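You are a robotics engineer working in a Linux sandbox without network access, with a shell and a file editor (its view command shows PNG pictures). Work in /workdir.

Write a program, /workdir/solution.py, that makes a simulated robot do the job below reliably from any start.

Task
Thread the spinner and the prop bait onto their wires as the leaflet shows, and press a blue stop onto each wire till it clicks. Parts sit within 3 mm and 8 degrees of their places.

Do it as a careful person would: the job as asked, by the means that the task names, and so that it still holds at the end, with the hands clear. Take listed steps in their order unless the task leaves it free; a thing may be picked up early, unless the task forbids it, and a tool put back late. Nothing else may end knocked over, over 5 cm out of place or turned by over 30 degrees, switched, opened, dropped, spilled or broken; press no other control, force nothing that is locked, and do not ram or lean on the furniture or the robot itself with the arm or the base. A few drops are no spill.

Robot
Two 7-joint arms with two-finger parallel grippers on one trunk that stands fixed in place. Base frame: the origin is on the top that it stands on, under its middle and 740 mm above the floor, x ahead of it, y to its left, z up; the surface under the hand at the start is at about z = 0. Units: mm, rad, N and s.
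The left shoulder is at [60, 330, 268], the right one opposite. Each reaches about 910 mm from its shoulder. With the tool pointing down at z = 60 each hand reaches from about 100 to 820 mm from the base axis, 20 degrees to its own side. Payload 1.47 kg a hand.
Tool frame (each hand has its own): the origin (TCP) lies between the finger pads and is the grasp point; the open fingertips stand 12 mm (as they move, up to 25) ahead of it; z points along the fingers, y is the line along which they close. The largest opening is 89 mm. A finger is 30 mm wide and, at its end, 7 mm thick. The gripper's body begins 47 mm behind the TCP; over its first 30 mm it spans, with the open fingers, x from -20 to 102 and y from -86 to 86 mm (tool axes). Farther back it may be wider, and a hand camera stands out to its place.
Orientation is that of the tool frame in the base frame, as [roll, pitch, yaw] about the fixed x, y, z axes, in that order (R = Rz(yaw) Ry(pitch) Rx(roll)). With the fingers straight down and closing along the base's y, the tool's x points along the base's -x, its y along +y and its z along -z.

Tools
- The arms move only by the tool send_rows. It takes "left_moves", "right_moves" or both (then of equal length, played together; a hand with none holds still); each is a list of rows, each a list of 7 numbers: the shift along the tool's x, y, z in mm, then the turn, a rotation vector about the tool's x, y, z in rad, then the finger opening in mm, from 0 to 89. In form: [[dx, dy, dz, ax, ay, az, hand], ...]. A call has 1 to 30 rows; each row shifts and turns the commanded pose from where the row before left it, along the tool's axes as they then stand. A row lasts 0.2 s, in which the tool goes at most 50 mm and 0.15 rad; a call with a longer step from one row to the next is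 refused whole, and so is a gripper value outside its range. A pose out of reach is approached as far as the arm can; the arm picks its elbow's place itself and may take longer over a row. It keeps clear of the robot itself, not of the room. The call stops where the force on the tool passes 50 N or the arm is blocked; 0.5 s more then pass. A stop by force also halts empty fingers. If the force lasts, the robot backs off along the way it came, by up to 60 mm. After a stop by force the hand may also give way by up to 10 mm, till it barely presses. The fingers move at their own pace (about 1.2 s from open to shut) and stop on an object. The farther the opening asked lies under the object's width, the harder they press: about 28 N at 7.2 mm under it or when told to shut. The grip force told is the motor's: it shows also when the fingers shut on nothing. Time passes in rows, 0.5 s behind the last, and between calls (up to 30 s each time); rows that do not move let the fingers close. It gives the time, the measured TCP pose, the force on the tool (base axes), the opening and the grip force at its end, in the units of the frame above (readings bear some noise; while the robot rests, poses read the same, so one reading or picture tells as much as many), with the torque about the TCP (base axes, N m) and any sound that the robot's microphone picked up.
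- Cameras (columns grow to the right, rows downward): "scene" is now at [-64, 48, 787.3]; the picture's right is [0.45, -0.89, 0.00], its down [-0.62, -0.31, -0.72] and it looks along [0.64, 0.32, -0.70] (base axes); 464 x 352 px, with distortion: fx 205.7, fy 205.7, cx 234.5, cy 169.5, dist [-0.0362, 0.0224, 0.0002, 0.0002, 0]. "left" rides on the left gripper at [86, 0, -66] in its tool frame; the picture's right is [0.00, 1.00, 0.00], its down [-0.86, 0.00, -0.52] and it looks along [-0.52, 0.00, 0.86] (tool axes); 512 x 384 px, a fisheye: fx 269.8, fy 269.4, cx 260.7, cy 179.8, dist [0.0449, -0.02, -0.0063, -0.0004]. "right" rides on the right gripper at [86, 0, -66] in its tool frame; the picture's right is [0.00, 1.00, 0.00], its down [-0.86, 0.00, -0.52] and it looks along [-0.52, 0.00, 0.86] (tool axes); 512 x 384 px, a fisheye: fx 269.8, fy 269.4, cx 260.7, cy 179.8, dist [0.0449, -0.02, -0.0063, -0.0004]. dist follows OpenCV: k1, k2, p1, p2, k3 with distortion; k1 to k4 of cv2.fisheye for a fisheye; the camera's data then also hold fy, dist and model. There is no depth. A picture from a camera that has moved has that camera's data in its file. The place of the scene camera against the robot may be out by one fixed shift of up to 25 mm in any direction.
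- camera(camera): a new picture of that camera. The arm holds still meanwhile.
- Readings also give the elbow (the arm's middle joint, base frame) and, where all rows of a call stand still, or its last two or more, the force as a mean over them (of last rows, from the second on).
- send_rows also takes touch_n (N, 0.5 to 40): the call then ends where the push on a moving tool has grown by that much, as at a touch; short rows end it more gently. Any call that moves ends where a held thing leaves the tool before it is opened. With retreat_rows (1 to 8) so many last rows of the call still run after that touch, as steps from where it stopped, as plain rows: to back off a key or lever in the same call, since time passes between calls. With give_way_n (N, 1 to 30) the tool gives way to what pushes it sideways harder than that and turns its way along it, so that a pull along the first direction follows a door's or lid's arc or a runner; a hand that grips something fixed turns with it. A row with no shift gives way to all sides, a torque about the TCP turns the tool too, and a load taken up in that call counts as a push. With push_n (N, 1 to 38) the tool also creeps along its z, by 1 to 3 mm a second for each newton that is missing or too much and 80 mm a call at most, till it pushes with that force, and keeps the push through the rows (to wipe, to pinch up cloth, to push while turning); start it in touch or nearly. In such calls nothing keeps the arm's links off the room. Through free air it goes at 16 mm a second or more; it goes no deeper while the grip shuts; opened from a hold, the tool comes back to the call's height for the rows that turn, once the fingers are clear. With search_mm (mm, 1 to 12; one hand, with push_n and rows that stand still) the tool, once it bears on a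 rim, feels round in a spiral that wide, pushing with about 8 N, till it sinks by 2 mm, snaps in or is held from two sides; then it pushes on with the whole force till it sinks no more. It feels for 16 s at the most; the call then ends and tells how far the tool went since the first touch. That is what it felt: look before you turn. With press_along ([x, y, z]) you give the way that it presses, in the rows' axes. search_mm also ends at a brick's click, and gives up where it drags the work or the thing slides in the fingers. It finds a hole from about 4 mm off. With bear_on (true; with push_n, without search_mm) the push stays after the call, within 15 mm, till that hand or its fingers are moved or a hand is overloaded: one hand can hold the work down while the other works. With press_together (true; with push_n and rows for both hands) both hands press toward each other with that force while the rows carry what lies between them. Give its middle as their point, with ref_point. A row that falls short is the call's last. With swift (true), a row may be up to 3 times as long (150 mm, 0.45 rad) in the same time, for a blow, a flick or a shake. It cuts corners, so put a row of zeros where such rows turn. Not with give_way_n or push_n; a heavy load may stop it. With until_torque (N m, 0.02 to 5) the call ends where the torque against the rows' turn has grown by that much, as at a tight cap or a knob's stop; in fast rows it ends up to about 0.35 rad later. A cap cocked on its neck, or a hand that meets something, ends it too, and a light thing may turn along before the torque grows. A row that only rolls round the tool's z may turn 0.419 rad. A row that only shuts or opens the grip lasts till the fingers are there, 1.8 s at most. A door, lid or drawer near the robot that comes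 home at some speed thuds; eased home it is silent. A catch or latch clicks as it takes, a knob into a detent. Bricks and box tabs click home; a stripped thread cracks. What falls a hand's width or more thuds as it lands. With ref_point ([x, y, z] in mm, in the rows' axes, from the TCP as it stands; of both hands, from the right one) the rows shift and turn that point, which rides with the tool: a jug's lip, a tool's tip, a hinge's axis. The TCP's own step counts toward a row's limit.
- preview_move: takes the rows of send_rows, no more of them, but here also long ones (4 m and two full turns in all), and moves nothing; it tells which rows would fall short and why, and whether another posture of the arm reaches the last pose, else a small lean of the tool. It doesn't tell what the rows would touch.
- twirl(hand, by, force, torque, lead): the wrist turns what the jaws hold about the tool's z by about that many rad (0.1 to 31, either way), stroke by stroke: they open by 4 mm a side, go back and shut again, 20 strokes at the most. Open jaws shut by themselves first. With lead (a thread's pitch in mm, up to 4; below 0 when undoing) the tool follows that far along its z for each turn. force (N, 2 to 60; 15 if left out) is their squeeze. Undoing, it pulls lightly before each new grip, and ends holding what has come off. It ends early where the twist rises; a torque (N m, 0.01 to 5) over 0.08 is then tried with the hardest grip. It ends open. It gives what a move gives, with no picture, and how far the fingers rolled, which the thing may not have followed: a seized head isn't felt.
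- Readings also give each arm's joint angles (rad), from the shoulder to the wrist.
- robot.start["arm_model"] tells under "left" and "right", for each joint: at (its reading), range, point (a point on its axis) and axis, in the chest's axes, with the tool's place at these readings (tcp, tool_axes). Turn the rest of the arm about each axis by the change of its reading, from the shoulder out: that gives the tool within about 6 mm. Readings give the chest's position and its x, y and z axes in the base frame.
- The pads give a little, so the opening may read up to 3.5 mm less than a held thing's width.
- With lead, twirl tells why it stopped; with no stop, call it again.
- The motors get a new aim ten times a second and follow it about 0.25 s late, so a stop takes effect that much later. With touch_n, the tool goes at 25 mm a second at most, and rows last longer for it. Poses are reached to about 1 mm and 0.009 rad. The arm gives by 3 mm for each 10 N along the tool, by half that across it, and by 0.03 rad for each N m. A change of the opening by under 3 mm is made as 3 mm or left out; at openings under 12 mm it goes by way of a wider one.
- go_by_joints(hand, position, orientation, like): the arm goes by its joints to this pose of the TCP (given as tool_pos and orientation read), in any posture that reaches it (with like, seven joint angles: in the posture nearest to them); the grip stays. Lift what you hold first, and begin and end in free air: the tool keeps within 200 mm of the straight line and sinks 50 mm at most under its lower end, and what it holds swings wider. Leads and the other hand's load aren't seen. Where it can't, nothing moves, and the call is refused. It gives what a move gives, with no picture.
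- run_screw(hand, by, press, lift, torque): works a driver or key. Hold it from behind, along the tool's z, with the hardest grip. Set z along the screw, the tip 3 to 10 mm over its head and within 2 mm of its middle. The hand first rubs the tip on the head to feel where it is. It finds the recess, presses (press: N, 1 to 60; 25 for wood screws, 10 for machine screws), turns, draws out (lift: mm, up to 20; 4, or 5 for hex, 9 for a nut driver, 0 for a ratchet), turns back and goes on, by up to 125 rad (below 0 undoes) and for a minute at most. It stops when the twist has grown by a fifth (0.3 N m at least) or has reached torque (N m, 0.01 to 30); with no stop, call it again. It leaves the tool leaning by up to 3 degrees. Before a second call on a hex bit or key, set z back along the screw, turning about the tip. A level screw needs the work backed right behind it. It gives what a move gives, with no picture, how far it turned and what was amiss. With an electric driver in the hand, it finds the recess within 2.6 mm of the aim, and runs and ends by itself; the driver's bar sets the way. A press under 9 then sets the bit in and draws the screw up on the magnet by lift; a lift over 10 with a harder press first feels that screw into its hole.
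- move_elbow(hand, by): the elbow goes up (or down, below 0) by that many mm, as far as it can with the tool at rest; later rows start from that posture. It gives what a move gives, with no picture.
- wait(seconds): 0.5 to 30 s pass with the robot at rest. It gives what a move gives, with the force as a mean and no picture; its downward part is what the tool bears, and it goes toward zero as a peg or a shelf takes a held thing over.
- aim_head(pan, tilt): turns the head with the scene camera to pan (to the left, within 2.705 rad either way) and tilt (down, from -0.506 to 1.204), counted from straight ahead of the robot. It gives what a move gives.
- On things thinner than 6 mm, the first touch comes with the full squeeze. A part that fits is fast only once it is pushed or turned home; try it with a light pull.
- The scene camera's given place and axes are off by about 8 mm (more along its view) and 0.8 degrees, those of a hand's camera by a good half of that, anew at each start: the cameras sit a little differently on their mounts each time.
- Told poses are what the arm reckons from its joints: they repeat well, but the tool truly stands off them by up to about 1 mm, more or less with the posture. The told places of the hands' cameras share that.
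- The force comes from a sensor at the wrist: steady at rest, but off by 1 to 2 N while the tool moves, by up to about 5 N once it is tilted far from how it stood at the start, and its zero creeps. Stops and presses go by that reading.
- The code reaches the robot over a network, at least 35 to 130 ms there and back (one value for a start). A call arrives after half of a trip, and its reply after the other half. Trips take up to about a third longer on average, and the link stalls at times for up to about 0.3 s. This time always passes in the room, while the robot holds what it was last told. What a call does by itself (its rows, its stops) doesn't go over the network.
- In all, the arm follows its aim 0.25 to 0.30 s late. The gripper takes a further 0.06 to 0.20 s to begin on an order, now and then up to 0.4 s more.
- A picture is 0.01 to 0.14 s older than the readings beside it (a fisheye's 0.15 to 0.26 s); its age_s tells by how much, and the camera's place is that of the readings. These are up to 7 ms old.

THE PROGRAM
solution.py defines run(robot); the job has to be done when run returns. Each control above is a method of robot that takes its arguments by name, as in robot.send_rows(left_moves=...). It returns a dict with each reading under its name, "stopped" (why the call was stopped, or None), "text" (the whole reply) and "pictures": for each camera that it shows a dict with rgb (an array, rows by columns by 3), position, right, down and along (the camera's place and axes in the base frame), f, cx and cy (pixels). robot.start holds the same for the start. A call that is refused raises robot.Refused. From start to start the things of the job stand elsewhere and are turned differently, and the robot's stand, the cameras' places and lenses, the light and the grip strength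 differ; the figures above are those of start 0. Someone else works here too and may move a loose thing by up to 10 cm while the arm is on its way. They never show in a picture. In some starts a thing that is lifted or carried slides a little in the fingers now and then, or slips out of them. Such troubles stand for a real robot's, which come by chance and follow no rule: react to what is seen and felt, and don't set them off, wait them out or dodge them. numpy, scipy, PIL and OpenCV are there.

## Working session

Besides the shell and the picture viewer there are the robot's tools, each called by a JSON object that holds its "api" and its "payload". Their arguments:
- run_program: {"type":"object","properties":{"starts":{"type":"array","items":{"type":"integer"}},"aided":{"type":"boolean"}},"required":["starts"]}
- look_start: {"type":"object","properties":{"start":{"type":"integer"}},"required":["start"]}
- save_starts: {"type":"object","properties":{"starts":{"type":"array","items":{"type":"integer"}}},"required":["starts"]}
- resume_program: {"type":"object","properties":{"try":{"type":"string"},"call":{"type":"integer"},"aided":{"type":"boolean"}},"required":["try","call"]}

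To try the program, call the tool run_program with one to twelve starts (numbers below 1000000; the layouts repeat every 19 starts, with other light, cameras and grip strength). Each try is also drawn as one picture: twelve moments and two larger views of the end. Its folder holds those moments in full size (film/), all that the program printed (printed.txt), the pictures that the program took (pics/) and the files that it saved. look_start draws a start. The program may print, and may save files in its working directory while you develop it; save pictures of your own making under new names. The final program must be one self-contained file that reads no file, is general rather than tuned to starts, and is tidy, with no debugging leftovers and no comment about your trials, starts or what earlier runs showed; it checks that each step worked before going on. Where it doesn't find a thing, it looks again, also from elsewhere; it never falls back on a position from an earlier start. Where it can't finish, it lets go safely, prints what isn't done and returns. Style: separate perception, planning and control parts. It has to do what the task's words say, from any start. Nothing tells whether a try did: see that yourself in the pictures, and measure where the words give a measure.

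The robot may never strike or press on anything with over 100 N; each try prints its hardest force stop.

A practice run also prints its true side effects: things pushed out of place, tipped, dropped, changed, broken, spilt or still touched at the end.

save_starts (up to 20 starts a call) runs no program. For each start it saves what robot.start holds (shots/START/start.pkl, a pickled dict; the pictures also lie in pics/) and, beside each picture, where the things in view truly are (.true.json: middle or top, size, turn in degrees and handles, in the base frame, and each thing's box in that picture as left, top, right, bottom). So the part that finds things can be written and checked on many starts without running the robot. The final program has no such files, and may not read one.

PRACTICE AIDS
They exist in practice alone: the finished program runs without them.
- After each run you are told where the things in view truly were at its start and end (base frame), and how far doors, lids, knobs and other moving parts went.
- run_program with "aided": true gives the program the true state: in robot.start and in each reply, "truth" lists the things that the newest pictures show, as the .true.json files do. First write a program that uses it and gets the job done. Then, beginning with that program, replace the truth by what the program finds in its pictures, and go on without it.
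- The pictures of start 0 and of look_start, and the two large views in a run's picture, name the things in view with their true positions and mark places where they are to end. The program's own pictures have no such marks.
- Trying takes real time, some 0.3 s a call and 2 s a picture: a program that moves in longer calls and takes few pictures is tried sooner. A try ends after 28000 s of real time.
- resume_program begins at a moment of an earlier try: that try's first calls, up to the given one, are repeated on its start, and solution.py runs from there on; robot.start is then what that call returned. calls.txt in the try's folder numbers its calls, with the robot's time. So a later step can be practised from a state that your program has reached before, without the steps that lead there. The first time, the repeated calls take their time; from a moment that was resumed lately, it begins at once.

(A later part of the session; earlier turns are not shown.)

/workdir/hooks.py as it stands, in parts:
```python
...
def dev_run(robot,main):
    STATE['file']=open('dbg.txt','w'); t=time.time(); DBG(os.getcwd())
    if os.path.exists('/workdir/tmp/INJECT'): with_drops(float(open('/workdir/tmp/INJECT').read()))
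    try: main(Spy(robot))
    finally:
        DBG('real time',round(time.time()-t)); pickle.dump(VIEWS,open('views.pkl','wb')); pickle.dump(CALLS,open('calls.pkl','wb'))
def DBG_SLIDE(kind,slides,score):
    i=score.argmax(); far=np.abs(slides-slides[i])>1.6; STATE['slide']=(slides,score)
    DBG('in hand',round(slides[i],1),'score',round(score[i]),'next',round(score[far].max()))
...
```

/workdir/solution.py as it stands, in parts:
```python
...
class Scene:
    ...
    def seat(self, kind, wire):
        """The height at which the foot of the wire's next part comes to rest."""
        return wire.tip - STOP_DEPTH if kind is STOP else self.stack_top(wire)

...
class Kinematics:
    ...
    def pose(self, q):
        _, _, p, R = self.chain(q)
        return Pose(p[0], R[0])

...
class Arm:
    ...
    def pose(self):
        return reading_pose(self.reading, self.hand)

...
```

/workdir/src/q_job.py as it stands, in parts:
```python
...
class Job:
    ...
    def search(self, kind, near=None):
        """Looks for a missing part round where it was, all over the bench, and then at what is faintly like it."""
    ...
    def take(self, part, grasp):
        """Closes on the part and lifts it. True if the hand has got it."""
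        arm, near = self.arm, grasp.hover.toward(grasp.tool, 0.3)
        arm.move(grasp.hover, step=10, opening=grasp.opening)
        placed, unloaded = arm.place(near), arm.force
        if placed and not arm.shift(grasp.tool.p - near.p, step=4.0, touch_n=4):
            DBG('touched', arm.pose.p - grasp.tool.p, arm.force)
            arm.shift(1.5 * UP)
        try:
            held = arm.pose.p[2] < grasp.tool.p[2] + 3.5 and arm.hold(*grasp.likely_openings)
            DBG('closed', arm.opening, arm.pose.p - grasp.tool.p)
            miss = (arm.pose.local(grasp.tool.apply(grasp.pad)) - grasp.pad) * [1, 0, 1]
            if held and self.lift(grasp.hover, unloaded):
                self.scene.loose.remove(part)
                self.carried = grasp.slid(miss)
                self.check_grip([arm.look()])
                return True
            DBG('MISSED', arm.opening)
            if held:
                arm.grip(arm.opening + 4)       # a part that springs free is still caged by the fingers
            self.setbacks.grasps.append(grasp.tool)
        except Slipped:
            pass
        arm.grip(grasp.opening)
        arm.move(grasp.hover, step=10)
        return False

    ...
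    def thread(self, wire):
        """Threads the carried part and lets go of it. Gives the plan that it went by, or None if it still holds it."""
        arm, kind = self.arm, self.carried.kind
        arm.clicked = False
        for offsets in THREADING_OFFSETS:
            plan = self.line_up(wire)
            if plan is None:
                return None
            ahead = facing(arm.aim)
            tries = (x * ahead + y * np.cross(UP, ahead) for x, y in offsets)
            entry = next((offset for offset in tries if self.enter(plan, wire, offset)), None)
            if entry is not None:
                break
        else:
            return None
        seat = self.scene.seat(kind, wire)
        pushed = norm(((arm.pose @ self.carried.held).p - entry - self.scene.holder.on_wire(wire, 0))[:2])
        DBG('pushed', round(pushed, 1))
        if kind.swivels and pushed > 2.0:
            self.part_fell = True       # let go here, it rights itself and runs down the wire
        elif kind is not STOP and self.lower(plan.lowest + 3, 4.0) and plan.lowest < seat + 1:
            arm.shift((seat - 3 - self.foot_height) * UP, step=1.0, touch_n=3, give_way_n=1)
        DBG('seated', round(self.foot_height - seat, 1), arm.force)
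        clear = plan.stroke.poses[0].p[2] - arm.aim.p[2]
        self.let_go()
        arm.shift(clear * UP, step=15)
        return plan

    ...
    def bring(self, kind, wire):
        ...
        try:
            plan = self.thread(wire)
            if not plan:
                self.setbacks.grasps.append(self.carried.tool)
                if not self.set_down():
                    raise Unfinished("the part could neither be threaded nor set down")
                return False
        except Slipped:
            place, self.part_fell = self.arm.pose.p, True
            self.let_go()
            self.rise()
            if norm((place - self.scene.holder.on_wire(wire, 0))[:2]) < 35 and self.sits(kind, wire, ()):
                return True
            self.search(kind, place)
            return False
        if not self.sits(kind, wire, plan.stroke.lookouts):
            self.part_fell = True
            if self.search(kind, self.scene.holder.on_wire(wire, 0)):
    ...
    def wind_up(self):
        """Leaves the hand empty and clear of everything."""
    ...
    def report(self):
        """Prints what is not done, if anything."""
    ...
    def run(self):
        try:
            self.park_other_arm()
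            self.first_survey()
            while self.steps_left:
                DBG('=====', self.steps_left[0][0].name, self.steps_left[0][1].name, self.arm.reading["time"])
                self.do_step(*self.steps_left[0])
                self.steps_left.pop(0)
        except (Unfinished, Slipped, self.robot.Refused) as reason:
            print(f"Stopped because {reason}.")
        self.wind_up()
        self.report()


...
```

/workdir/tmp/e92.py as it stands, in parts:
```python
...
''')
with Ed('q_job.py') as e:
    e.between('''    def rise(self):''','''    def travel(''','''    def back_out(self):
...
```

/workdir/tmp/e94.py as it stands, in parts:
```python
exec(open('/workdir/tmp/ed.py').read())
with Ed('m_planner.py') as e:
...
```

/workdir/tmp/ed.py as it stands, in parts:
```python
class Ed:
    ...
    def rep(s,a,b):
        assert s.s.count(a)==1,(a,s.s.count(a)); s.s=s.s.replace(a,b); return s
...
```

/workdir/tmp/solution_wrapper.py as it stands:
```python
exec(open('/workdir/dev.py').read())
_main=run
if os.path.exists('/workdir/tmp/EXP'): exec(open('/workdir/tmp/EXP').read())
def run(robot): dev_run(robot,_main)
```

{"api": "run_program", "payload": {"starts": [112,113,114,115,116,117,118,130,136,140,145,149], "aided": false}}

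```text
start 112: the program ran to its end; ended at 1111 s after 687 calls; force stops 0; side effects: none; picture: runs/054_start112/film.png
truly, at the start (base frame, mm): wire holder middle [612.0, 357.0, 88.0], turned 44.0 degrees; lure skirt middle [819.0, 549.0, 21.0], turned 35.0 degrees; bullet weight middle [633.0, 562.0, 26.0], turned 174.0 degrees; red bead middle [431.0, 362.0, 7.0], turned 87.0 degrees; spinner blade middle [552.0, 475.0, 6.0], turned 101.0 degrees; white bead middle [500.0, 514.0, 7.0], turned -180.0 degrees; lure propeller middle [414.0, 235.0, 26.0], turned -141.0 degrees; white bead middle [638.0, 239.0, 7.0], turned 83.0 degrees; striped lure body middle [378.0, 386.0, 24.0], turned 94.0 degrees; red bead middle [736.0, 346.0, 7.0], turned 36.0 degrees; lure head middle [470.0, 462.0, 13.0], turned -38.0 degrees; lure propeller middle [454.0, 186.0, 26.0], turned -141.0 degrees; wire stop middle [646.0, 298.0, 7.0], turned -139.0 degrees; wire stop middle [493.0, 46.0, 7.0], turned -75.0 degrees; lure parts board middle [435.0, 209.0, 14.0], turned -141.0 degrees; blue t-shirt middle [241.0, 24.0, 30.0], its own corners (two of the hem, then the upper outer ends) [[345.0, 79.0, 3.0], [204.0, 67.0, 2.0], [205.0, 47.0, 14.0], [321.0, -2.0, 1.0]], the middle of its top edge [176.0, -1.0, 5.0], 19% lying open
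truly, at the end (base frame, mm): wire holder middle [612.0, 357.0, 88.0], turned 44.0 degrees; lure skirt middle [576.0, 322.0, 61.0], turned 47.0 degrees; bullet weight middle [576.0, 322.0, 95.0], turned 156.0 degrees; red bead middle [648.0, 391.0, 121.0], turned 71.0 degrees; spinner blade middle [585.0, 332.0, 121.0], turned 45.0 degrees; white bead middle [576.0, 322.0, 144.0], turned -180.0 degrees; lure propeller middle [648.0, 391.0, 159.0], turned -136.0 degrees; white bead middle [648.0, 391.0, 59.0], turned 32.0 degrees; striped lure body middle [648.0, 391.0, 90.0], turned 92.0 degrees; red bead middle [576.0, 322.0, 116.0], turned -6.0 degrees; lure head middle [648.0, 391.0, 140.0], turned -139.0 degrees; lure propeller middle [648.0, 392.0, 46.0], turned -136.0 degrees; wire stop middle [576.0, 322.0, 162.0], turned -172.0 degrees; wire stop middle [648.0, 391.0, 176.0], turned -61.0 degrees; lure parts board middle [721.0, 502.0, 21.0], turned -130.0 degrees; leaflet middle [764.0, 172.0, 133.0], turned -135.0 degrees
Both lures are threaded, and both stops clicked.

start 113: the program ran to its end; ended at 1049 s after 671 calls; force stops 0; side effects: none; picture: runs/054_start113/film.png
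truly, at the start (base frame, mm): wire holder middle [642.0, 316.0, 88.0], turned -135.0 degrees; lure skirt middle [888.0, 501.0, 21.0], turned -23.0 degrees; bullet weight middle [410.0, 467.0, 14.0], turned 125.0 degrees; red bead middle [426.0, 106.0, 7.0], turned -67.0 degrees; spinner blade middle [638.0, 505.0, 11.0], turned 79.0 degrees; white bead middle [480.0, 247.0, 19.0], turned 14.0 degrees; lure propeller middle [434.0, 247.0, 26.0], turned -130.0 degrees; white bead middle [654.0, 669.0, 7.0], turned 114.0 degrees; striped lure body middle [595.0, 414.0, 24.0], turned -63.0 degrees; red bead middle [763.0, 503.0, 19.0], turned 163.0 degrees; lure head middle [524.0, 404.0, 13.0], turned -106.0 degrees; lure propeller middle [482.0, 206.0, 26.0], turned -130.0 degrees; wire stop middle [550.0, 530.0, 7.0], turned -143.0 degrees; wire stop middle [357.0, 266.0, 19.0], turned -6.0 degrees; blue t-shirt middle [241.0, 24.0, 30.0], its own corners (two of the hem, then the upper outer ends) [[345.0, 79.0, 3.0], [204.0, 67.0, 2.0], [205.0, 47.0, 14.0], [321.0, -2.0, 1.0]], the middle of its top edge [176.0, -1.0, 5.0], 19% lying open; lure parts board middle [459.0, 225.0, 14.0], turned -130.0 degrees
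truly, at the end (base frame, mm): wire holder middle [642.0, 316.0, 88.0], turned -135.0 degrees; lure skirt middle [678.0, 351.0, 61.0], turned -22.0 degrees; bullet weight middle [678.0, 351.0, 95.0], turned 56.0 degrees; red bead middle [678.0, 351.0, 116.0], turned -33.0 degrees; spinner blade middle [668.0, 342.0, 121.0], turned -137.0 degrees; white bead middle [606.0, 280.0, 59.0], turned 14.0 degrees; lure propeller middle [607.0, 280.0, 159.0], turned -135.0 degrees; white bead middle [678.0, 351.0, 144.0], turned 89.0 degrees; striped lure body middle [607.0, 281.0, 90.0], turned -63.0 degrees; red bead middle [606.0, 281.0, 121.0], turned 161.0 degrees; lure head middle [606.0, 281.0, 140.0], turned -138.0 degrees; lure propeller middle [607.0, 281.0, 46.0], turned -135.0 degrees; wire stop middle [678.0, 351.0, 162.0], turned -143.0 degrees; wire stop middle [606.0, 281.0, 176.0], turned -6.0 degrees; leaflet middle [753.0, 158.0, 133.0], turned -134.0 degrees; lure parts board middle [459.0, 225.0, 14.0], turned -130.0 degrees
Both lures are threaded, and both stops clicked.

start 114: the program ran to its end; ended at 976 s after 644 calls; force stops 0; side effects: none; picture: runs/054_start114/film.png
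truly, at the start (base frame, mm): wire holder middle [643.0, 297.0, 88.0], turned -134.0 degrees; lure skirt middle [578.0, 341.0, 21.0], turned -118.0 degrees; bullet weight middle [759.0, 444.0, 26.0], turned -159.0 degrees; red bead middle [488.0, 302.0, 7.0], turned -147.0 degrees; spinner blade middle [731.0, 573.0, 11.0], turned -137.0 degrees; white bead middle [484.0, 129.0, 19.0], turned -80.0 degrees; lure propeller middle [456.0, 230.0, 26.0], turned -137.0 degrees; white bead middle [570.0, 539.0, 7.0], turned -122.0 degrees; striped lure body middle [467.0, 356.0, 24.0], turned -154.0 degrees; red bead middle [499.0, 500.0, 7.0], turned 39.0 degrees; lure head middle [841.0, 439.0, 13.0], turned 175.0 degrees; lure propeller middle [499.0, 184.0, 26.0], turned -137.0 degrees; wire stop middle [578.0, 404.0, 7.0], turned -1.0 degrees; wire stop middle [313.0, 327.0, 7.0], turned 168.0 degrees; blue t-shirt middle [241.0, 24.0, 30.0], its own corners (two of the hem, then the upper outer ends) [[345.0, 79.0, 3.0], [204.0, 67.0, 2.0], [205.0, 47.0, 14.0], [321.0, -2.0, 1.0]], the middle of its top edge [176.0, -1.0, 5.0], 19% lying open; lure parts board middle [478.0, 206.0, 14.0], turned -137.0 degrees
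truly, at the end (base frame, mm): wire holder middle [643.0, 297.0, 88.0], turned -134.0 degrees; lure skirt middle [678.0, 333.0, 61.0], turned -147.0 degrees; bullet weight middle [677.0, 333.0, 95.0], turned -155.0 degrees; red bead middle [608.0, 260.0, 121.0], turned -152.0 degrees; spinner blade middle [669.0, 323.0, 120.0], turned -132.0 degrees; white bead middle [678.0, 333.0, 144.0], turned -80.0 degrees; lure propeller middle [608.0, 261.0, 159.0], turned -133.0 degrees; white bead middle [609.0, 261.0, 59.0], turned -102.0 degrees; striped lure body middle [609.0, 261.0, 90.0], turned -137.0 degrees; red bead middle [678.0, 333.0, 116.0], turned 17.0 degrees; lure head middle [609.0, 261.0, 140.0], turned -132.0 degrees; lure propeller middle [609.0, 260.0, 46.0], turned -133.0 degrees; wire stop middle [678.0, 333.0, 162.0], turned 14.0 degrees; wire stop middle [609.0, 260.0, 176.0], turned 154.0 degrees; leaflet middle [777.0, 163.0, 133.0], turned -135.0 degrees; lure parts board middle [478.0, 206.0, 14.0], turned -137.0 degrees
Both lures are threaded, and both stops clicked.

start 115: the program ran to its end; ended at 958 s after 636 calls; force stops 0; side effects: none; picture: runs/054_start115/film.png
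truly, at the start (base frame, mm): wire holder middle [610.0, 348.0, 88.0], turned 36.0 degrees; lure skirt middle [557.0, 478.0, 21.0], turned 67.0 degrees; bullet weight middle [750.0, 330.0, 14.0], turned 76.0 degrees; red bead middle [510.0, 450.0, 7.0], turned 108.0 degrees; spinner blade middle [710.0, 681.0, 6.0], turned 43.0 degrees; white bead middle [598.0, 183.0, 7.0], turned 42.0 degrees; lure propeller middle [409.0, 206.0, 26.0], turned -139.0 degrees; white bead middle [712.0, 516.0, 19.0], turned 35.0 degrees; striped lure body middle [562.0, 421.0, 24.0], turned -44.0 degrees; red bead middle [540.0, 394.0, 7.0], turned 168.0 degrees; lure head middle [572.0, 621.0, 13.0], turned -140.0 degrees; lure propeller middle [450.0, 159.0, 26.0], turned -139.0 degrees; wire stop middle [510.0, 275.0, 7.0], turned 36.0 degrees; wire stop middle [629.0, 229.0, 7.0], turned 74.0 degrees; blue t-shirt middle [241.0, 24.0, 30.0], its own corners (two of the hem, then the upper outer ends) [[345.0, 79.0, 3.0], [204.0, 67.0, 2.0], [205.0, 47.0, 14.0], [321.0, -2.0, 1.0]], the middle of its top edge [176.0, -1.0, 5.0], 19% lying open; lure parts board middle [431.0, 181.0, 14.0], turned -139.0 degrees
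truly, at the end (base frame, mm): wire holder middle [610.0, 348.0, 88.0], turned 36.0 degrees; lure skirt middle [570.0, 319.0, 61.0], turned 75.0 degrees; bullet weight middle [570.0, 318.0, 95.0], turned 98.0 degrees; red bead middle [569.0, 319.0, 116.0], turned 98.0 degrees; spinner blade middle [580.0, 327.0, 121.0], turned 36.0 degrees; white bead middle [650.0, 378.0, 59.0], turned 30.0 degrees; lure propeller middle [650.0, 378.0, 159.0], turned -144.0 degrees; white bead middle [570.0, 319.0, 144.0], turned 38.0 degrees; striped lure body middle [650.0, 378.0, 90.0], turned -31.0 degrees; red bead middle [650.0, 378.0, 121.0], turned -160.0 degrees; lure head middle [650.0, 378.0, 140.0], turned -145.0 degrees; lure propeller middle [650.0, 378.0, 46.0], turned -144.0 degrees; wire stop middle [650.0, 378.0, 176.0], turned 57.0 degrees; wire stop middle [570.0, 319.0, 162.0], turned 78.0 degrees; lure parts board middle [706.0, 517.0, 21.0], turned -132.0 degrees; leaflet middle [777.0, 163.0, 133.0], turned -135.0 degrees
Both lures are threaded, and both stops clicked.

start 116: the program ran to its end; ended at 1088 s after 696 calls; force stops 0; side effects: none; picture: runs/054_start116/film.png
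truly, at the start (base frame, mm): wire holder middle [611.0, 316.0, 88.0], turned -109.0 degrees; lure skirt middle [741.0, 652.0, 21.0], turned 29.0 degrees; bullet weight middle [426.0, 367.0, 14.0], turned 96.0 degrees; red bead middle [422.0, 141.0, 19.0], turned 120.0 degrees; spinner blade middle [850.0, 518.0, 6.0], turned -54.0 degrees; white bead middle [470.0, 223.0, 19.0], turned 30.0 degrees; lure propeller middle [381.0, 252.0, 26.0], turned -142.0 degrees; white bead middle [521.0, 417.0, 7.0], turned -89.0 degrees; striped lure body middle [325.0, 293.0, 36.0], turned -105.0 degrees; red bead middle [704.0, 617.0, 19.0], turned 32.0 degrees; lure head middle [439.0, 474.0, 13.0], turned 61.0 degrees; lure propeller middle [419.0, 202.0, 26.0], turned -142.0 degrees; wire stop middle [738.0, 293.0, 7.0], turned 97.0 degrees; wire stop middle [348.0, 334.0, 19.0], turned -21.0 degrees; leaflet middle [777.0, 163.0, 133.0], turned -135.0 degrees; lure parts board middle [401.0, 226.0, 14.0], turned -142.0 degrees
truly, at the end (base frame, mm): wire holder middle [611.0, 316.0, 88.0], turned -109.0 degrees; lure skirt middle [628.0, 364.0, 61.0], turned 21.0 degrees; bullet weight middle [628.0, 364.0, 95.0], turned 91.0 degrees; red bead middle [595.0, 269.0, 121.0], turned 164.0 degrees; spinner blade middle [622.0, 351.0, 120.0], turned -113.0 degrees; white bead middle [628.0, 363.0, 144.0], turned 38.0 degrees; lure propeller middle [594.0, 269.0, 159.0], turned -109.0 degrees; white bead middle [594.0, 269.0, 59.0], turned -98.0 degrees; striped lure body middle [594.0, 269.0, 90.0], turned -94.0 degrees; red bead middle [628.0, 364.0, 116.0], turned 31.0 degrees; lure head middle [595.0, 269.0, 140.0], turned 71.0 degrees; lure propeller middle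 [594.0, 269.0, 46.0], turned -109.0 degrees; wire stop middle [627.0, 363.0, 162.0], turned 146.0 degrees; wire stop middle [595.0, 269.0, 176.0], turned -26.0 degrees; leaflet middle [777.0, 163.0, 133.0], turned -135.0 degrees; lure parts board middle [401.0, 226.0, 14.0], turned -142.0 degrees
Both lures are threaded, and both stops clicked.

start 117: the program ran to its end; ended at 1039 s after 664 calls; force stops 0; side effects: none; picture: runs/054_start117/film.png
truly, at the start (base frame, mm): wire holder middle [568.0, 380.0, 88.0], turned 171.0 degrees; lure skirt middle [694.0, 271.0, 21.0], turned -8.0 degrees; bullet weight middle [892.0, 425.0, 14.0], turned 169.0 degrees; red bead middle [689.0, 325.0, 7.0], turned 15.0 degrees; spinner blade middle [807.0, 401.0, 16.0], turned -27.0 degrees; white bead middle [648.0, 215.0, 7.0], turned 39.0 degrees; lure propeller middle [371.0, 269.0, 26.0], turned -122.0 degrees; white bead middle [716.0, 353.0, 7.0], turned 9.0 degrees; striped lure body middle [338.0, 286.0, 36.0], turned 142.0 degrees; red bead middle [610.0, 580.0, 7.0], turned 158.0 degrees; lure head middle [838.0, 521.0, 13.0], turned 152.0 degrees; lure propeller middle [425.0, 236.0, 26.0], turned -122.0 degrees; wire stop middle [620.0, 661.0, 7.0], turned -17.0 degrees; wire stop middle [612.0, 227.0, 7.0], turned 93.0 degrees; lure parts board middle [399.0, 252.0, 14.0], turned -122.0 degrees; blue t-shirt middle [241.0, 24.0, 30.0], its own corners (two of the hem, then the upper outer ends) [[345.0, 79.0, 3.0], [204.0, 67.0, 2.0], [205.0, 47.0, 14.0], [321.0, -2.0, 1.0]], the middle of its top edge [176.0, -1.0, 5.0], 19% lying open
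truly, at the end (base frame, mm): wire holder middle [568.0, 380.0, 88.0], turned 171.0 degrees; lure skirt middle [618.0, 372.0, 61.0], turned -24.0 degrees; bullet weight middle [618.0, 373.0, 95.0], turned 140.0 degrees; red bead middle [519.0, 388.0, 121.0], turned -11.0 degrees; spinner blade middle [605.0, 375.0, 121.0], turned 170.0 degrees; white bead middle [519.0, 387.0, 59.0], turned 40.0 degrees; lure propeller middle [519.0, 388.0, 159.0], turned 170.0 degrees; white bead middle [618.0, 373.0, 144.0], turned -24.0 degrees; striped lure body middle [519.0, 388.0, 90.0], turned 148.0 degrees; red bead middle [618.0, 372.0, 116.0], turned 178.0 degrees; lure head middle [519.0, 388.0, 140.0], turned 171.0 degrees; lure propeller middle [519.0, 387.0, 46.0], turned 171.0 degrees; wire stop middle [519.0, 387.0, 176.0], turned -43.0 degrees; wire stop middle [618.0, 372.0, 162.0], turned 87.0 degrees; lure parts board middle [399.0, 252.0, 14.0], turned -122.0 degrees; lure parts board middle [723.0, 479.0, 21.0], turned -135.0 degrees
Both lures are threaded, and both stops clicked.

start 118: the program ran to its end; ended at 1241 s after 819 calls; force stops 0; side effects: none; picture: runs/054_start118/film.png
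truly, at the start (base frame, mm): wire holder middle [646.0, 370.0, 88.0], turned -123.0 degrees; lure skirt middle [772.0, 363.0, 21.0], turned 39.0 degrees; bullet weight middle [525.0, 466.0, 14.0], turned -40.0 degrees; red bead middle [333.0, 296.0, 7.0], turned -92.0 degrees; spinner blade middle [578.0, 519.0, 6.0], turned -62.0 degrees; white bead middle [297.0, 277.0, 7.0], turned -158.0 degrees; lure propeller middle [441.0, 256.0, 26.0], turned -136.0 degrees; white bead middle [733.0, 325.0, 7.0], turned 62.0 degrees; striped lure body middle [638.0, 219.0, 24.0], turned 52.0 degrees; red bead middle [495.0, 375.0, 7.0], turned 8.0 degrees; lure head middle [902.0, 505.0, 13.0], turned 86.0 degrees; lure propeller middle [485.0, 211.0, 26.0], turned -136.0 degrees; wire stop middle [569.0, 619.0, 7.0], turned -91.0 degrees; wire stop middle [436.0, 180.0, 19.0], turned 131.0 degrees; blue t-shirt middle [276.0, 59.0, 30.0], its own corners (two of the hem, then the upper outer ends) [[381.0, 114.0, 3.0], [239.0, 103.0, 2.0], [240.0, 83.0, 14.0], [357.0, 34.0, 1.0]], the middle of its top edge [212.0, 35.0, 5.0], 19% lying open; lure parts board middle [464.0, 232.0, 14.0], turned -136.0 degrees
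truly, at the end (base frame, mm): wire holder middle [646.0, 369.0, 88.0], turned -123.0 degrees; lure skirt middle [674.0, 411.0, 61.0], turned 57.0 degrees; bullet weight middle [673.0, 411.0, 95.0], turned -37.0 degrees; red bead middle [619.0, 328.0, 121.0], turned -82.0 degrees; spinner blade middle [667.0, 400.0, 120.0], turned -123.0 degrees; white bead middle [674.0, 411.0, 144.0], turned -133.0 degrees; lure propeller middle [619.0, 328.0, 159.0], turned -123.0 degrees; white bead middle [619.0, 328.0, 59.0], turned 47.0 degrees; striped lure body middle [619.0, 327.0, 90.0], turned 78.0 degrees; red bead middle [674.0, 411.0, 116.0], turned 27.0 degrees; lure head middle [619.0, 328.0, 140.0], turned 53.0 degrees; lure propeller middle [620.0, 328.0, 46.0], turned -125.0 degrees; wire stop middle [674.0, 411.0, 162.0], turned -125.0 degrees; wire stop middle [619.0, 328.0, 176.0], turned 157.0 degrees; leaflet middle [812.0, 199.0, 133.0], turned -135.0 degrees; lure parts board middle [464.0, 232.0, 14.0], turned -136.0 degrees
Both lures are threaded, and both stops clicked.

start 130: the program ran to its end; ended at 1045 s after 635 calls; force stops 0; side effects: none; picture: runs/054_start130/film.png
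truly, at the start (base frame, mm): wire holder middle [602.0, 399.0, 88.0], turned 125.0 degrees; lure skirt middle [750.0, 648.0, 21.0], turned 109.0 degrees; bullet weight middle [707.0, 619.0, 14.0], turned 135.0 degrees; red bead middle [469.0, 486.0, 7.0], turned -36.0 degrees; spinner blade middle [588.0, 615.0, 6.0], turned 33.0 degrees; white bead middle [313.0, 201.0, 7.0], turned -125.0 degrees; lure propeller middle [406.0, 270.0, 26.0], turned -144.0 degrees; white bead middle [803.0, 389.0, 7.0], turned 18.0 degrees; striped lure body middle [618.0, 192.0, 24.0], turned -158.0 degrees; red bead middle [496.0, 469.0, 7.0], turned 110.0 degrees; lure head middle [760.0, 582.0, 13.0], turned -62.0 degrees; lure propeller middle [443.0, 219.0, 26.0], turned -144.0 degrees; wire stop middle [740.0, 311.0, 7.0], turned -162.0 degrees; wire stop middle [346.0, 392.0, 7.0], turned -45.0 degrees; blue t-shirt middle [241.0, 24.0, 30.0], its own corners (two of the hem, then the upper outer ends) [[345.0, 79.0, 3.0], [204.0, 67.0, 2.0], [205.0, 47.0, 14.0], [321.0, -2.0, 1.0]], the middle of its top edge [176.0, -1.0, 5.0], 19% lying open; lure parts board middle [426.0, 243.0, 14.0], turned -144.0 degrees
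truly, at the end (base frame, mm): wire holder middle [602.0, 399.0, 88.0], turned 125.0 degrees; lure skirt middle [630.0, 358.0, 61.0], turned 114.0 degrees; bullet weight middle [631.0, 358.0, 95.0], turned 149.0 degrees; red bead middle [574.0, 440.0, 121.0], turned -62.0 degrees; spinner blade middle [623.0, 369.0, 120.0], turned 124.0 degrees; white bead middle [630.0, 358.0, 144.0], turned -99.0 degrees; lure propeller middle [573.0, 440.0, 159.0], turned 125.0 degrees; white bead middle [573.0, 440.0, 59.0], turned 34.0 degrees; striped lure body middle [573.0, 439.0, 90.0], turned -122.0 degrees; red bead middle [631.0, 358.0, 116.0], turned 104.0 degrees; lure head middle [574.0, 440.0, 140.0], turned -54.0 degrees; lure propeller middle [573.0, 440.0, 46.0], turned 125.0 degrees; wire stop middle [631.0, 358.0, 162.0], turned -157.0 degrees; wire stop middle [573.0, 440.0, 176.0], turned -40.0 degrees; lure parts board middle [714.0, 502.0, 21.0], turned -135.0 degrees; lure parts board middle [426.0, 243.0, 14.0], turned -144.0 degrees
Both lures are threaded, and both stops clicked.

start 136: the program ran to its end; ended at 1107 s after 690 calls; force stops 0; side effects: none; picture: runs/054_start136/film.png
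truly, at the start (base frame, mm): wire holder middle [568.0, 380.0, 88.0], turned 171.0 degrees; lure skirt middle [694.0, 271.0, 21.0], turned -8.0 degrees; bullet weight middle [892.0, 425.0, 14.0], turned 169.0 degrees; red bead middle [689.0, 325.0, 7.0], turned 15.0 degrees; spinner blade middle [807.0, 401.0, 16.0], turned -27.0 degrees; white bead middle [648.0, 215.0, 7.0], turned 39.0 degrees; lure propeller middle [371.0, 269.0, 26.0], turned -122.0 degrees; white bead middle [716.0, 353.0, 7.0], turned 9.0 degrees; striped lure body middle [338.0, 286.0, 36.0], turned 142.0 degrees; red bead middle [610.0, 580.0, 7.0], turned 158.0 degrees; lure head middle [838.0, 521.0, 13.0], turned 152.0 degrees; lure propeller middle [425.0, 236.0, 26.0], turned -122.0 degrees; wire stop middle [620.0, 661.0, 7.0], turned -17.0 degrees; wire stop middle [612.0, 227.0, 7.0], turned 93.0 degrees; lure parts board middle [399.0, 252.0, 14.0], turned -122.0 degrees; blue t-shirt middle [241.0, 24.0, 30.0], its own corners (two of the hem, then the upper outer ends) [[345.0, 79.0, 3.0], [204.0, 67.0, 2.0], [205.0, 47.0, 14.0], [321.0, -2.0, 1.0]], the middle of its top edge [176.0, -1.0, 5.0], 19% lying open
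truly, at the end (base frame, mm): wire holder middle [568.0, 380.0, 88.0], turned 171.0 degrees; lure skirt middle [618.0, 372.0, 61.0], turned -52.0 degrees; bullet weight middle [618.0, 372.0, 95.0], turned 155.0 degrees; red bead middle [519.0, 387.0, 121.0], turned -20.0 degrees; spinner blade middle [604.0, 374.0, 121.0], turned 172.0 degrees; white bead middle [519.0, 387.0, 59.0], turned 44.0 degrees; lure propeller middle [519.0, 387.0, 159.0], turned 171.0 degrees; white bead middle [618.0, 372.0, 144.0], turned -23.0 degrees; striped lure body middle [519.0, 387.0, 90.0], turned 149.0 degrees; red bead middle [618.0, 372.0, 116.0], turned -179.0 degrees; lure head middle [519.0, 387.0, 140.0], turned 172.0 degrees; lure propeller middle [519.0, 387.0, 46.0], turned 171.0 degrees; wire stop middle [519.0, 387.0, 176.0], turned -26.0 degrees; wire stop middle [618.0, 372.0, 162.0], turned 88.0 degrees; lure parts board middle [399.0, 252.0, 14.0], turned -122.0 degrees; lure parts board middle [723.0, 479.0, 21.0], turned -135.0 degrees
Both lures are threaded, and both stops clicked.

start 140: the program ran to its end; ended at 1268 s after 828 calls; force stops 0; side effects: none; picture: runs/054_start140/film.png
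truly, at the start (base frame, mm): wire holder middle [643.0, 282.0, 88.0], turned -143.0 degrees; lure skirt middle [886.0, 526.0, 14.0], turned 127.0 degrees; bullet weight middle [673.0, 518.0, 26.0], turned 86.0 degrees; red bead middle [567.0, 358.0, 7.0], turned -68.0 degrees; spinner blade middle [620.0, 646.0, 6.0], turned 152.0 degrees; white bead middle [594.0, 437.0, 7.0], turned 144.0 degrees; lure propeller middle [382.0, 267.0, 26.0], turned -144.0 degrees; white bead middle [748.0, 651.0, 7.0], turned -2.0 degrees; striped lure body middle [505.0, 308.0, 24.0], turned -173.0 degrees; red bead middle [430.0, 458.0, 7.0], turned 166.0 degrees; lure head middle [749.0, 439.0, 25.0], turned -167.0 degrees; lure propeller middle [419.0, 216.0, 26.0], turned -144.0 degrees; wire stop middle [792.0, 491.0, 19.0], turned 33.0 degrees; wire stop middle [450.0, 363.0, 7.0], turned -172.0 degrees; lure parts board middle [402.0, 240.0, 14.0], turned -144.0 degrees; blue t-shirt middle [241.0, 24.0, 30.0], its own corners (two of the hem, then the upper outer ends) [[345.0, 79.0, 3.0], [204.0, 67.0, 2.0], [205.0, 47.0, 14.0], [321.0, -2.0, 1.0]], the middle of its top edge [176.0, -1.0, 5.0], 19% lying open
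truly, at the end (base frame, mm): wire holder middle [644.0, 282.0, 88.0], turned -143.0 degrees; lure skirt middle [684.0, 311.0, 61.0], turned 62.0 degrees; bullet weight middle [683.0, 312.0, 95.0], turned 84.0 degrees; red bead middle [684.0, 312.0, 116.0], turned -79.0 degrees; spinner blade middle [673.0, 304.0, 121.0], turned -143.0 degrees; white bead middle [683.0, 312.0, 144.0], turned 148.0 degrees; lure propeller middle [603.0, 253.0, 159.0], turned -143.0 degrees; white bead middle [604.0, 252.0, 59.0], turned -9.0 degrees; striped lure body middle [603.0, 252.0, 90.0], turned -165.0 degrees; red bead middle [603.0, 252.0, 121.0], turned 144.0 degrees; lure head middle [603.0, 252.0, 140.0], turned -143.0 degrees; lure propeller middle [604.0, 252.0, 46.0], turned -141.0 degrees; wire stop middle [603.0, 252.0, 176.0], turned 39.0 degrees; wire stop middle [684.0, 312.0, 162.0], turned -149.0 degrees; leaflet middle [777.0, 164.0, 133.0], turned -135.0 degrees; lure parts board middle [402.0, 240.0, 14.0], turned -144.0 degrees
Both lures are threaded, and both stops clicked.

start 145: the program ran to its end; ended at 1507 s after 955 calls; force stops 0; side effects: none; picture: runs/054_start145/film.png
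truly, at the start (base frame, mm): wire holder middle [619.0, 322.0, 88.0], turned -135.0 degrees; lure skirt middle [559.0, 503.0, 21.0], turned 50.0 degrees; bullet weight middle [759.0, 583.0, 14.0], turned -58.0 degrees; red bead middle [528.0, 428.0, 7.0], turned 173.0 degrees; spinner blade middle [547.0, 354.0, 6.0], turned 54.0 degrees; white bead middle [395.0, 169.0, 19.0], turned -61.0 degrees; lure propeller middle [395.0, 272.0, 26.0], turned -146.0 degrees; white bead middle [867.0, 425.0, 7.0], turned 25.0 degrees; striped lure body middle [340.0, 319.0, 36.0], turned 59.0 degrees; red bead middle [494.0, 543.0, 7.0], turned -154.0 degrees; lure head middle [640.0, 217.0, 13.0], turned 175.0 degrees; lure propeller middle [429.0, 220.0, 26.0], turned -146.0 degrees; wire stop middle [751.0, 383.0, 19.0], turned -174.0 degrees; wire stop middle [327.0, 220.0, 6.0], turned -178.0 degrees; blue t-shirt middle [241.0, 24.0, 30.0], its own corners (two of the hem, then the upper outer ends) [[345.0, 79.0, 3.0], [204.0, 67.0, 2.0], [205.0, 47.0, 14.0], [321.0, -2.0, 1.0]], the middle of its top edge [176.0, -1.0, 5.0], 19% lying open; lure parts board middle [413.0, 245.0, 14.0], turned -146.0 degrees
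truly, at the end (base frame, mm): wire holder middle [619.0, 322.0, 88.0], turned -135.0 degrees; lure skirt middle [655.0, 357.0, 61.0], turned 67.0 degrees; bullet weight middle [654.0, 357.0, 95.0], turned -85.0 degrees; red bead middle [583.0, 286.0, 121.0], turned 149.0 degrees; spinner blade middle [645.0, 347.0, 121.0], turned -132.0 degrees; white bead middle [583.0, 286.0, 59.0], turned -86.0 degrees; lure propeller middle [584.0, 287.0, 159.0], turned -135.0 degrees; white bead middle [654.0, 357.0, 144.0], turned 94.0 degrees; striped lure body middle [583.0, 286.0, 90.0], turned 80.0 degrees; red bead middle [654.0, 357.0, 116.0], turned -146.0 degrees; lure head middle [584.0, 287.0, 140.0], turned -134.0 degrees; lure propeller middle [583.0, 287.0, 46.0], turned -133.0 degrees; wire stop middle [654.0, 357.0, 162.0], turned -170.0 degrees; wire stop middle [583.0, 286.0, 176.0], turned -73.0 degrees; leaflet middle [777.0, 163.0, 133.0], turned -135.0 degrees; lure parts board middle [413.0, 245.0, 14.0], turned -146.0 degrees
Both lures are threaded, and both stops clicked.

start 149: the program ran to its end; ended at 1081 s after 706 calls; force stops 0; side effects: none; picture: runs/054_start149/film.png
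truly, at the start (base frame, mm): wire holder middle [602.0, 399.0, 88.0], turned 125.0 degrees; lure skirt middle [750.0, 648.0, 21.0], turned 109.0 degrees; bullet weight middle [707.0, 619.0, 14.0], turned 135.0 degrees; red bead middle [469.0, 486.0, 7.0], turned -36.0 degrees; spinner blade middle [588.0, 615.0, 6.0], turned 33.0 degrees; white bead middle [313.0, 201.0, 7.0], turned -125.0 degrees; lure propeller middle [406.0, 270.0, 26.0], turned -144.0 degrees; white bead middle [803.0, 389.0, 7.0], turned 18.0 degrees; striped lure body middle [618.0, 192.0, 24.0], turned -158.0 degrees; red bead middle [496.0, 469.0, 7.0], turned 110.0 degrees; lure head middle [760.0, 582.0, 13.0], turned -62.0 degrees; lure propeller middle [443.0, 219.0, 26.0], turned -144.0 degrees; wire stop middle [740.0, 311.0, 7.0], turned -162.0 degrees; wire stop middle [346.0, 392.0, 7.0], turned -45.0 degrees; blue t-shirt middle [241.0, 24.0, 30.0], its own corners (two of the hem, then the upper outer ends) [[345.0, 79.0, 3.0], [204.0, 67.0, 2.0], [205.0, 47.0, 14.0], [321.0, -2.0, 1.0]], the middle of its top edge [176.0, -1.0, 5.0], 19% lying open; lure parts board middle [426.0, 243.0, 14.0], turned -144.0 degrees
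truly, at the end (base frame, mm): wire holder middle [602.0, 399.0, 88.0], turned 125.0 degrees; lure skirt middle [631.0, 358.0, 61.0], turned 88.0 degrees; bullet weight middle [631.0, 358.0, 95.0], turned 148.0 degrees; red bead middle [574.0, 440.0, 121.0], turned -78.0 degrees; spinner blade middle [623.0, 369.0, 121.0], turned 124.0 degrees; white bead middle [630.0, 358.0, 144.0], turned -102.0 degrees; lure propeller middle [574.0, 439.0, 159.0], turned 125.0 degrees; white bead middle [573.0, 440.0, 59.0], turned 43.0 degrees; striped lure body middle [574.0, 440.0, 90.0], turned -122.0 degrees; red bead middle [631.0, 358.0, 116.0], turned 88.0 degrees; lure head middle [573.0, 440.0, 140.0], turned -58.0 degrees; lure propeller middle [574.0, 440.0, 46.0], turned 124.0 degrees; wire stop middle [631.0, 358.0, 162.0], turned -158.0 degrees; wire stop middle [573.0, 440.0, 176.0], turned -41.0 degrees; lure parts board middle [714.0, 502.0, 21.0], turned -135.0 degrees; lure parts board middle [426.0, 243.0, 14.0], turned -144.0 degrees
Both lures are threaded, and both stops clicked.
```

View /workdir/runs/054_start145/film.png

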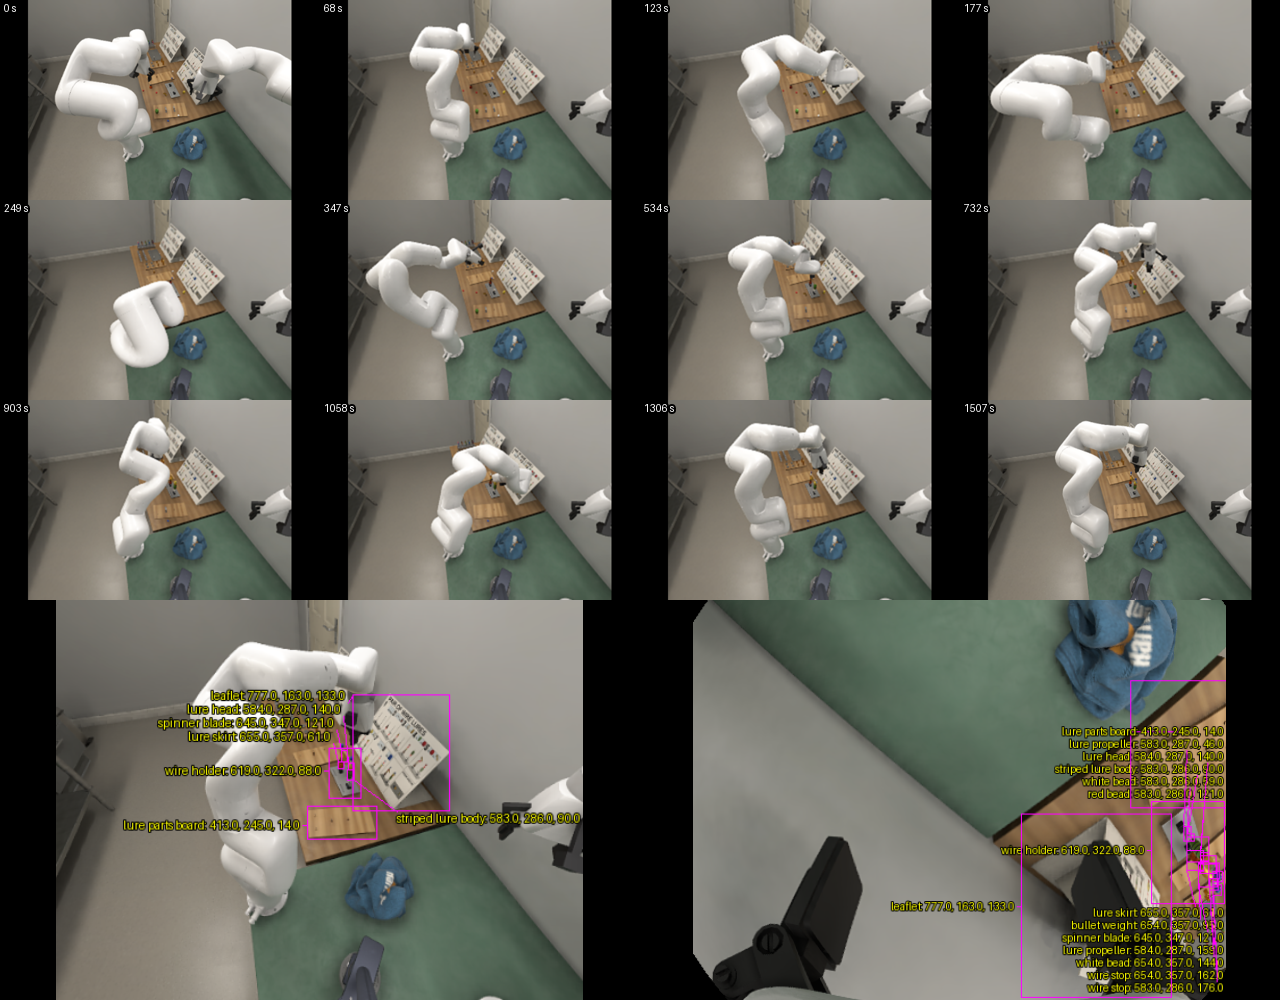

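```bash
cd /workdir; cp final.py tmp/final_054.py; cp -r src tmp/src_054; cmp final.py solution.py && echo same; grep -n "#" solution.py | grep -v "=====" | sed 's/.*#/#/' | cut -c1-130 | head -70; grep -n -i -E "start [0-9]|trial|earlier|debug|truth|aided|run [0-9]" solution.py; grep -n "print(" solution.py
```

```text
same
# Geometry
# Models of the hand and of the things
# convex pieces in the part's colour
# where the pads may take it, the best place first
# convex pieces that are white, grey or black
# the ends at which the bore can be seen: top, foot
# 0 where the turn about the bore cannot be seen
# the jaws must close across the part's x
# between the pads; cocked like that, it may jam on the wire
# taken from the side it squashes, so it is stood up before it is threaded
# how well its outline can be expected to fit
# about the part's y, when it rests on a flat top foot down, and foot up
# about the part's y, when it sits on its wire
# along the holder
# how far a stop reaches down over its wire's tip
# points on things that have no part in the job
# parts that wait to be threaded
# what passed for parts from afar, but not from close by
# parts in the holder's frame
# Perception
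# For each colour: its hue about the wood's chroma, the hue's tolerance, and how far from the wood it lies.
# pixels by which blur and light may swell or shrink an outline
# the middle of a loose part lies lower, unless the part hangs on a wire
# Planning
# at this lean the camera looks straight down the bore of a held part
# between the fingers and what the part rests on
# about where a held part is, in the tool frame
# by which the jaws open wider than a threaded part that is to be turned
# Beyond these angles the joints near their ends or wind the arm up; leaning back further, the elbow meets the trunk.
# from here on the wrist comes near the robot's body
# of the arm, from shoulder to wrist
# where a joint has to go faster, the arm leaves the foreseen way
# below this lie the arm's dead spots, which a move by the joints cannot cross
# for the lowest point of a hand and what it carries
# The azimuths, leans and rolls of the hand, in degrees, that are tried on a stray part: at first, and in a tight spot.
# the part in the tool frame
# where the pads touch it, in the tool frame
# else it only serves to set the part down somewhere better
# a second place to look from
# of the part
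# how far down the hand can carry the part's foot
# how often the hand found no way to a part
# ---- the arm ----
# ---- picking ----
# ---- threading ----
# ---- looking ----
# Control
# Camera places for the survey, as distance and bearing from the left shoulder, with the hand's azimuth and lean.
# Where to feel for the wire, ahead and to the left of where it is seen; the camera looks again before each group.
# in N, with the force reading's error
# short hops keep the hand slow, so that a part that slips is not flung
# ---- getting about ----
# ---- looking round ----
# ---- picking ----
# a part that springs free is still caged by the fingers
# ---- threading ----
# let go here, it rights itself and runs down the wire
# ---- on the wire ----
# ---- the steps ----
# The wire was felt in its bore, and it lies nowhere else.
843:            trial = residuals(x + share * step)
844:            if trial @ trial < r @ r:
848:        x, r = x + share * step, trial
3042:        print("Not done: " + ", ".join(undone) + "." if undone else "Both lures are threaded, and both stops clicked.")
3052:            print(f"Stopped because {reason}.")
```

```bash
cd /workdir; cat > tmp/e95.py <<'EOF'
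exec(open('/workdir/tmp/ed.py').read())
with Ed('q_job.py') as e:
    e.rep('''        except Slipped:
            pass
''','''        except Slipped:
            print(f"The {part.kind.name} slipped out of the fingers as it was lifted.")
''')
    e.rep('''            place, self.part_fell = self.arm.pose.p, True
''','''            print(f"The {kind.name} slipped out of the fingers as it was carried.")
            place, self.part_fell = self.arm.pose.p, True
''')
    e.rep('''            self.part_fell = True
            if self.search(''','''            print(f"The {kind.name} was let go, but is not seen on its seat.")
            self.part_fell = True
            if self.search(''')
    e.rep('''        self.wind_up()
        self.report()
''','''        finally:
            self.wind_up()
            self.report()
''')
EOF
python tmp/e95.py; python build.py; python tmp/lint.py; cp tmp/solution_wrapper.py solution.py; ls tmp/EXP tmp/INJECT 2>&1
```

```text
3062 lines; []
ls: cannot access 'tmp/EXP': No such file or directory
ls: cannot access 'tmp/INJECT': No such file or directory
```

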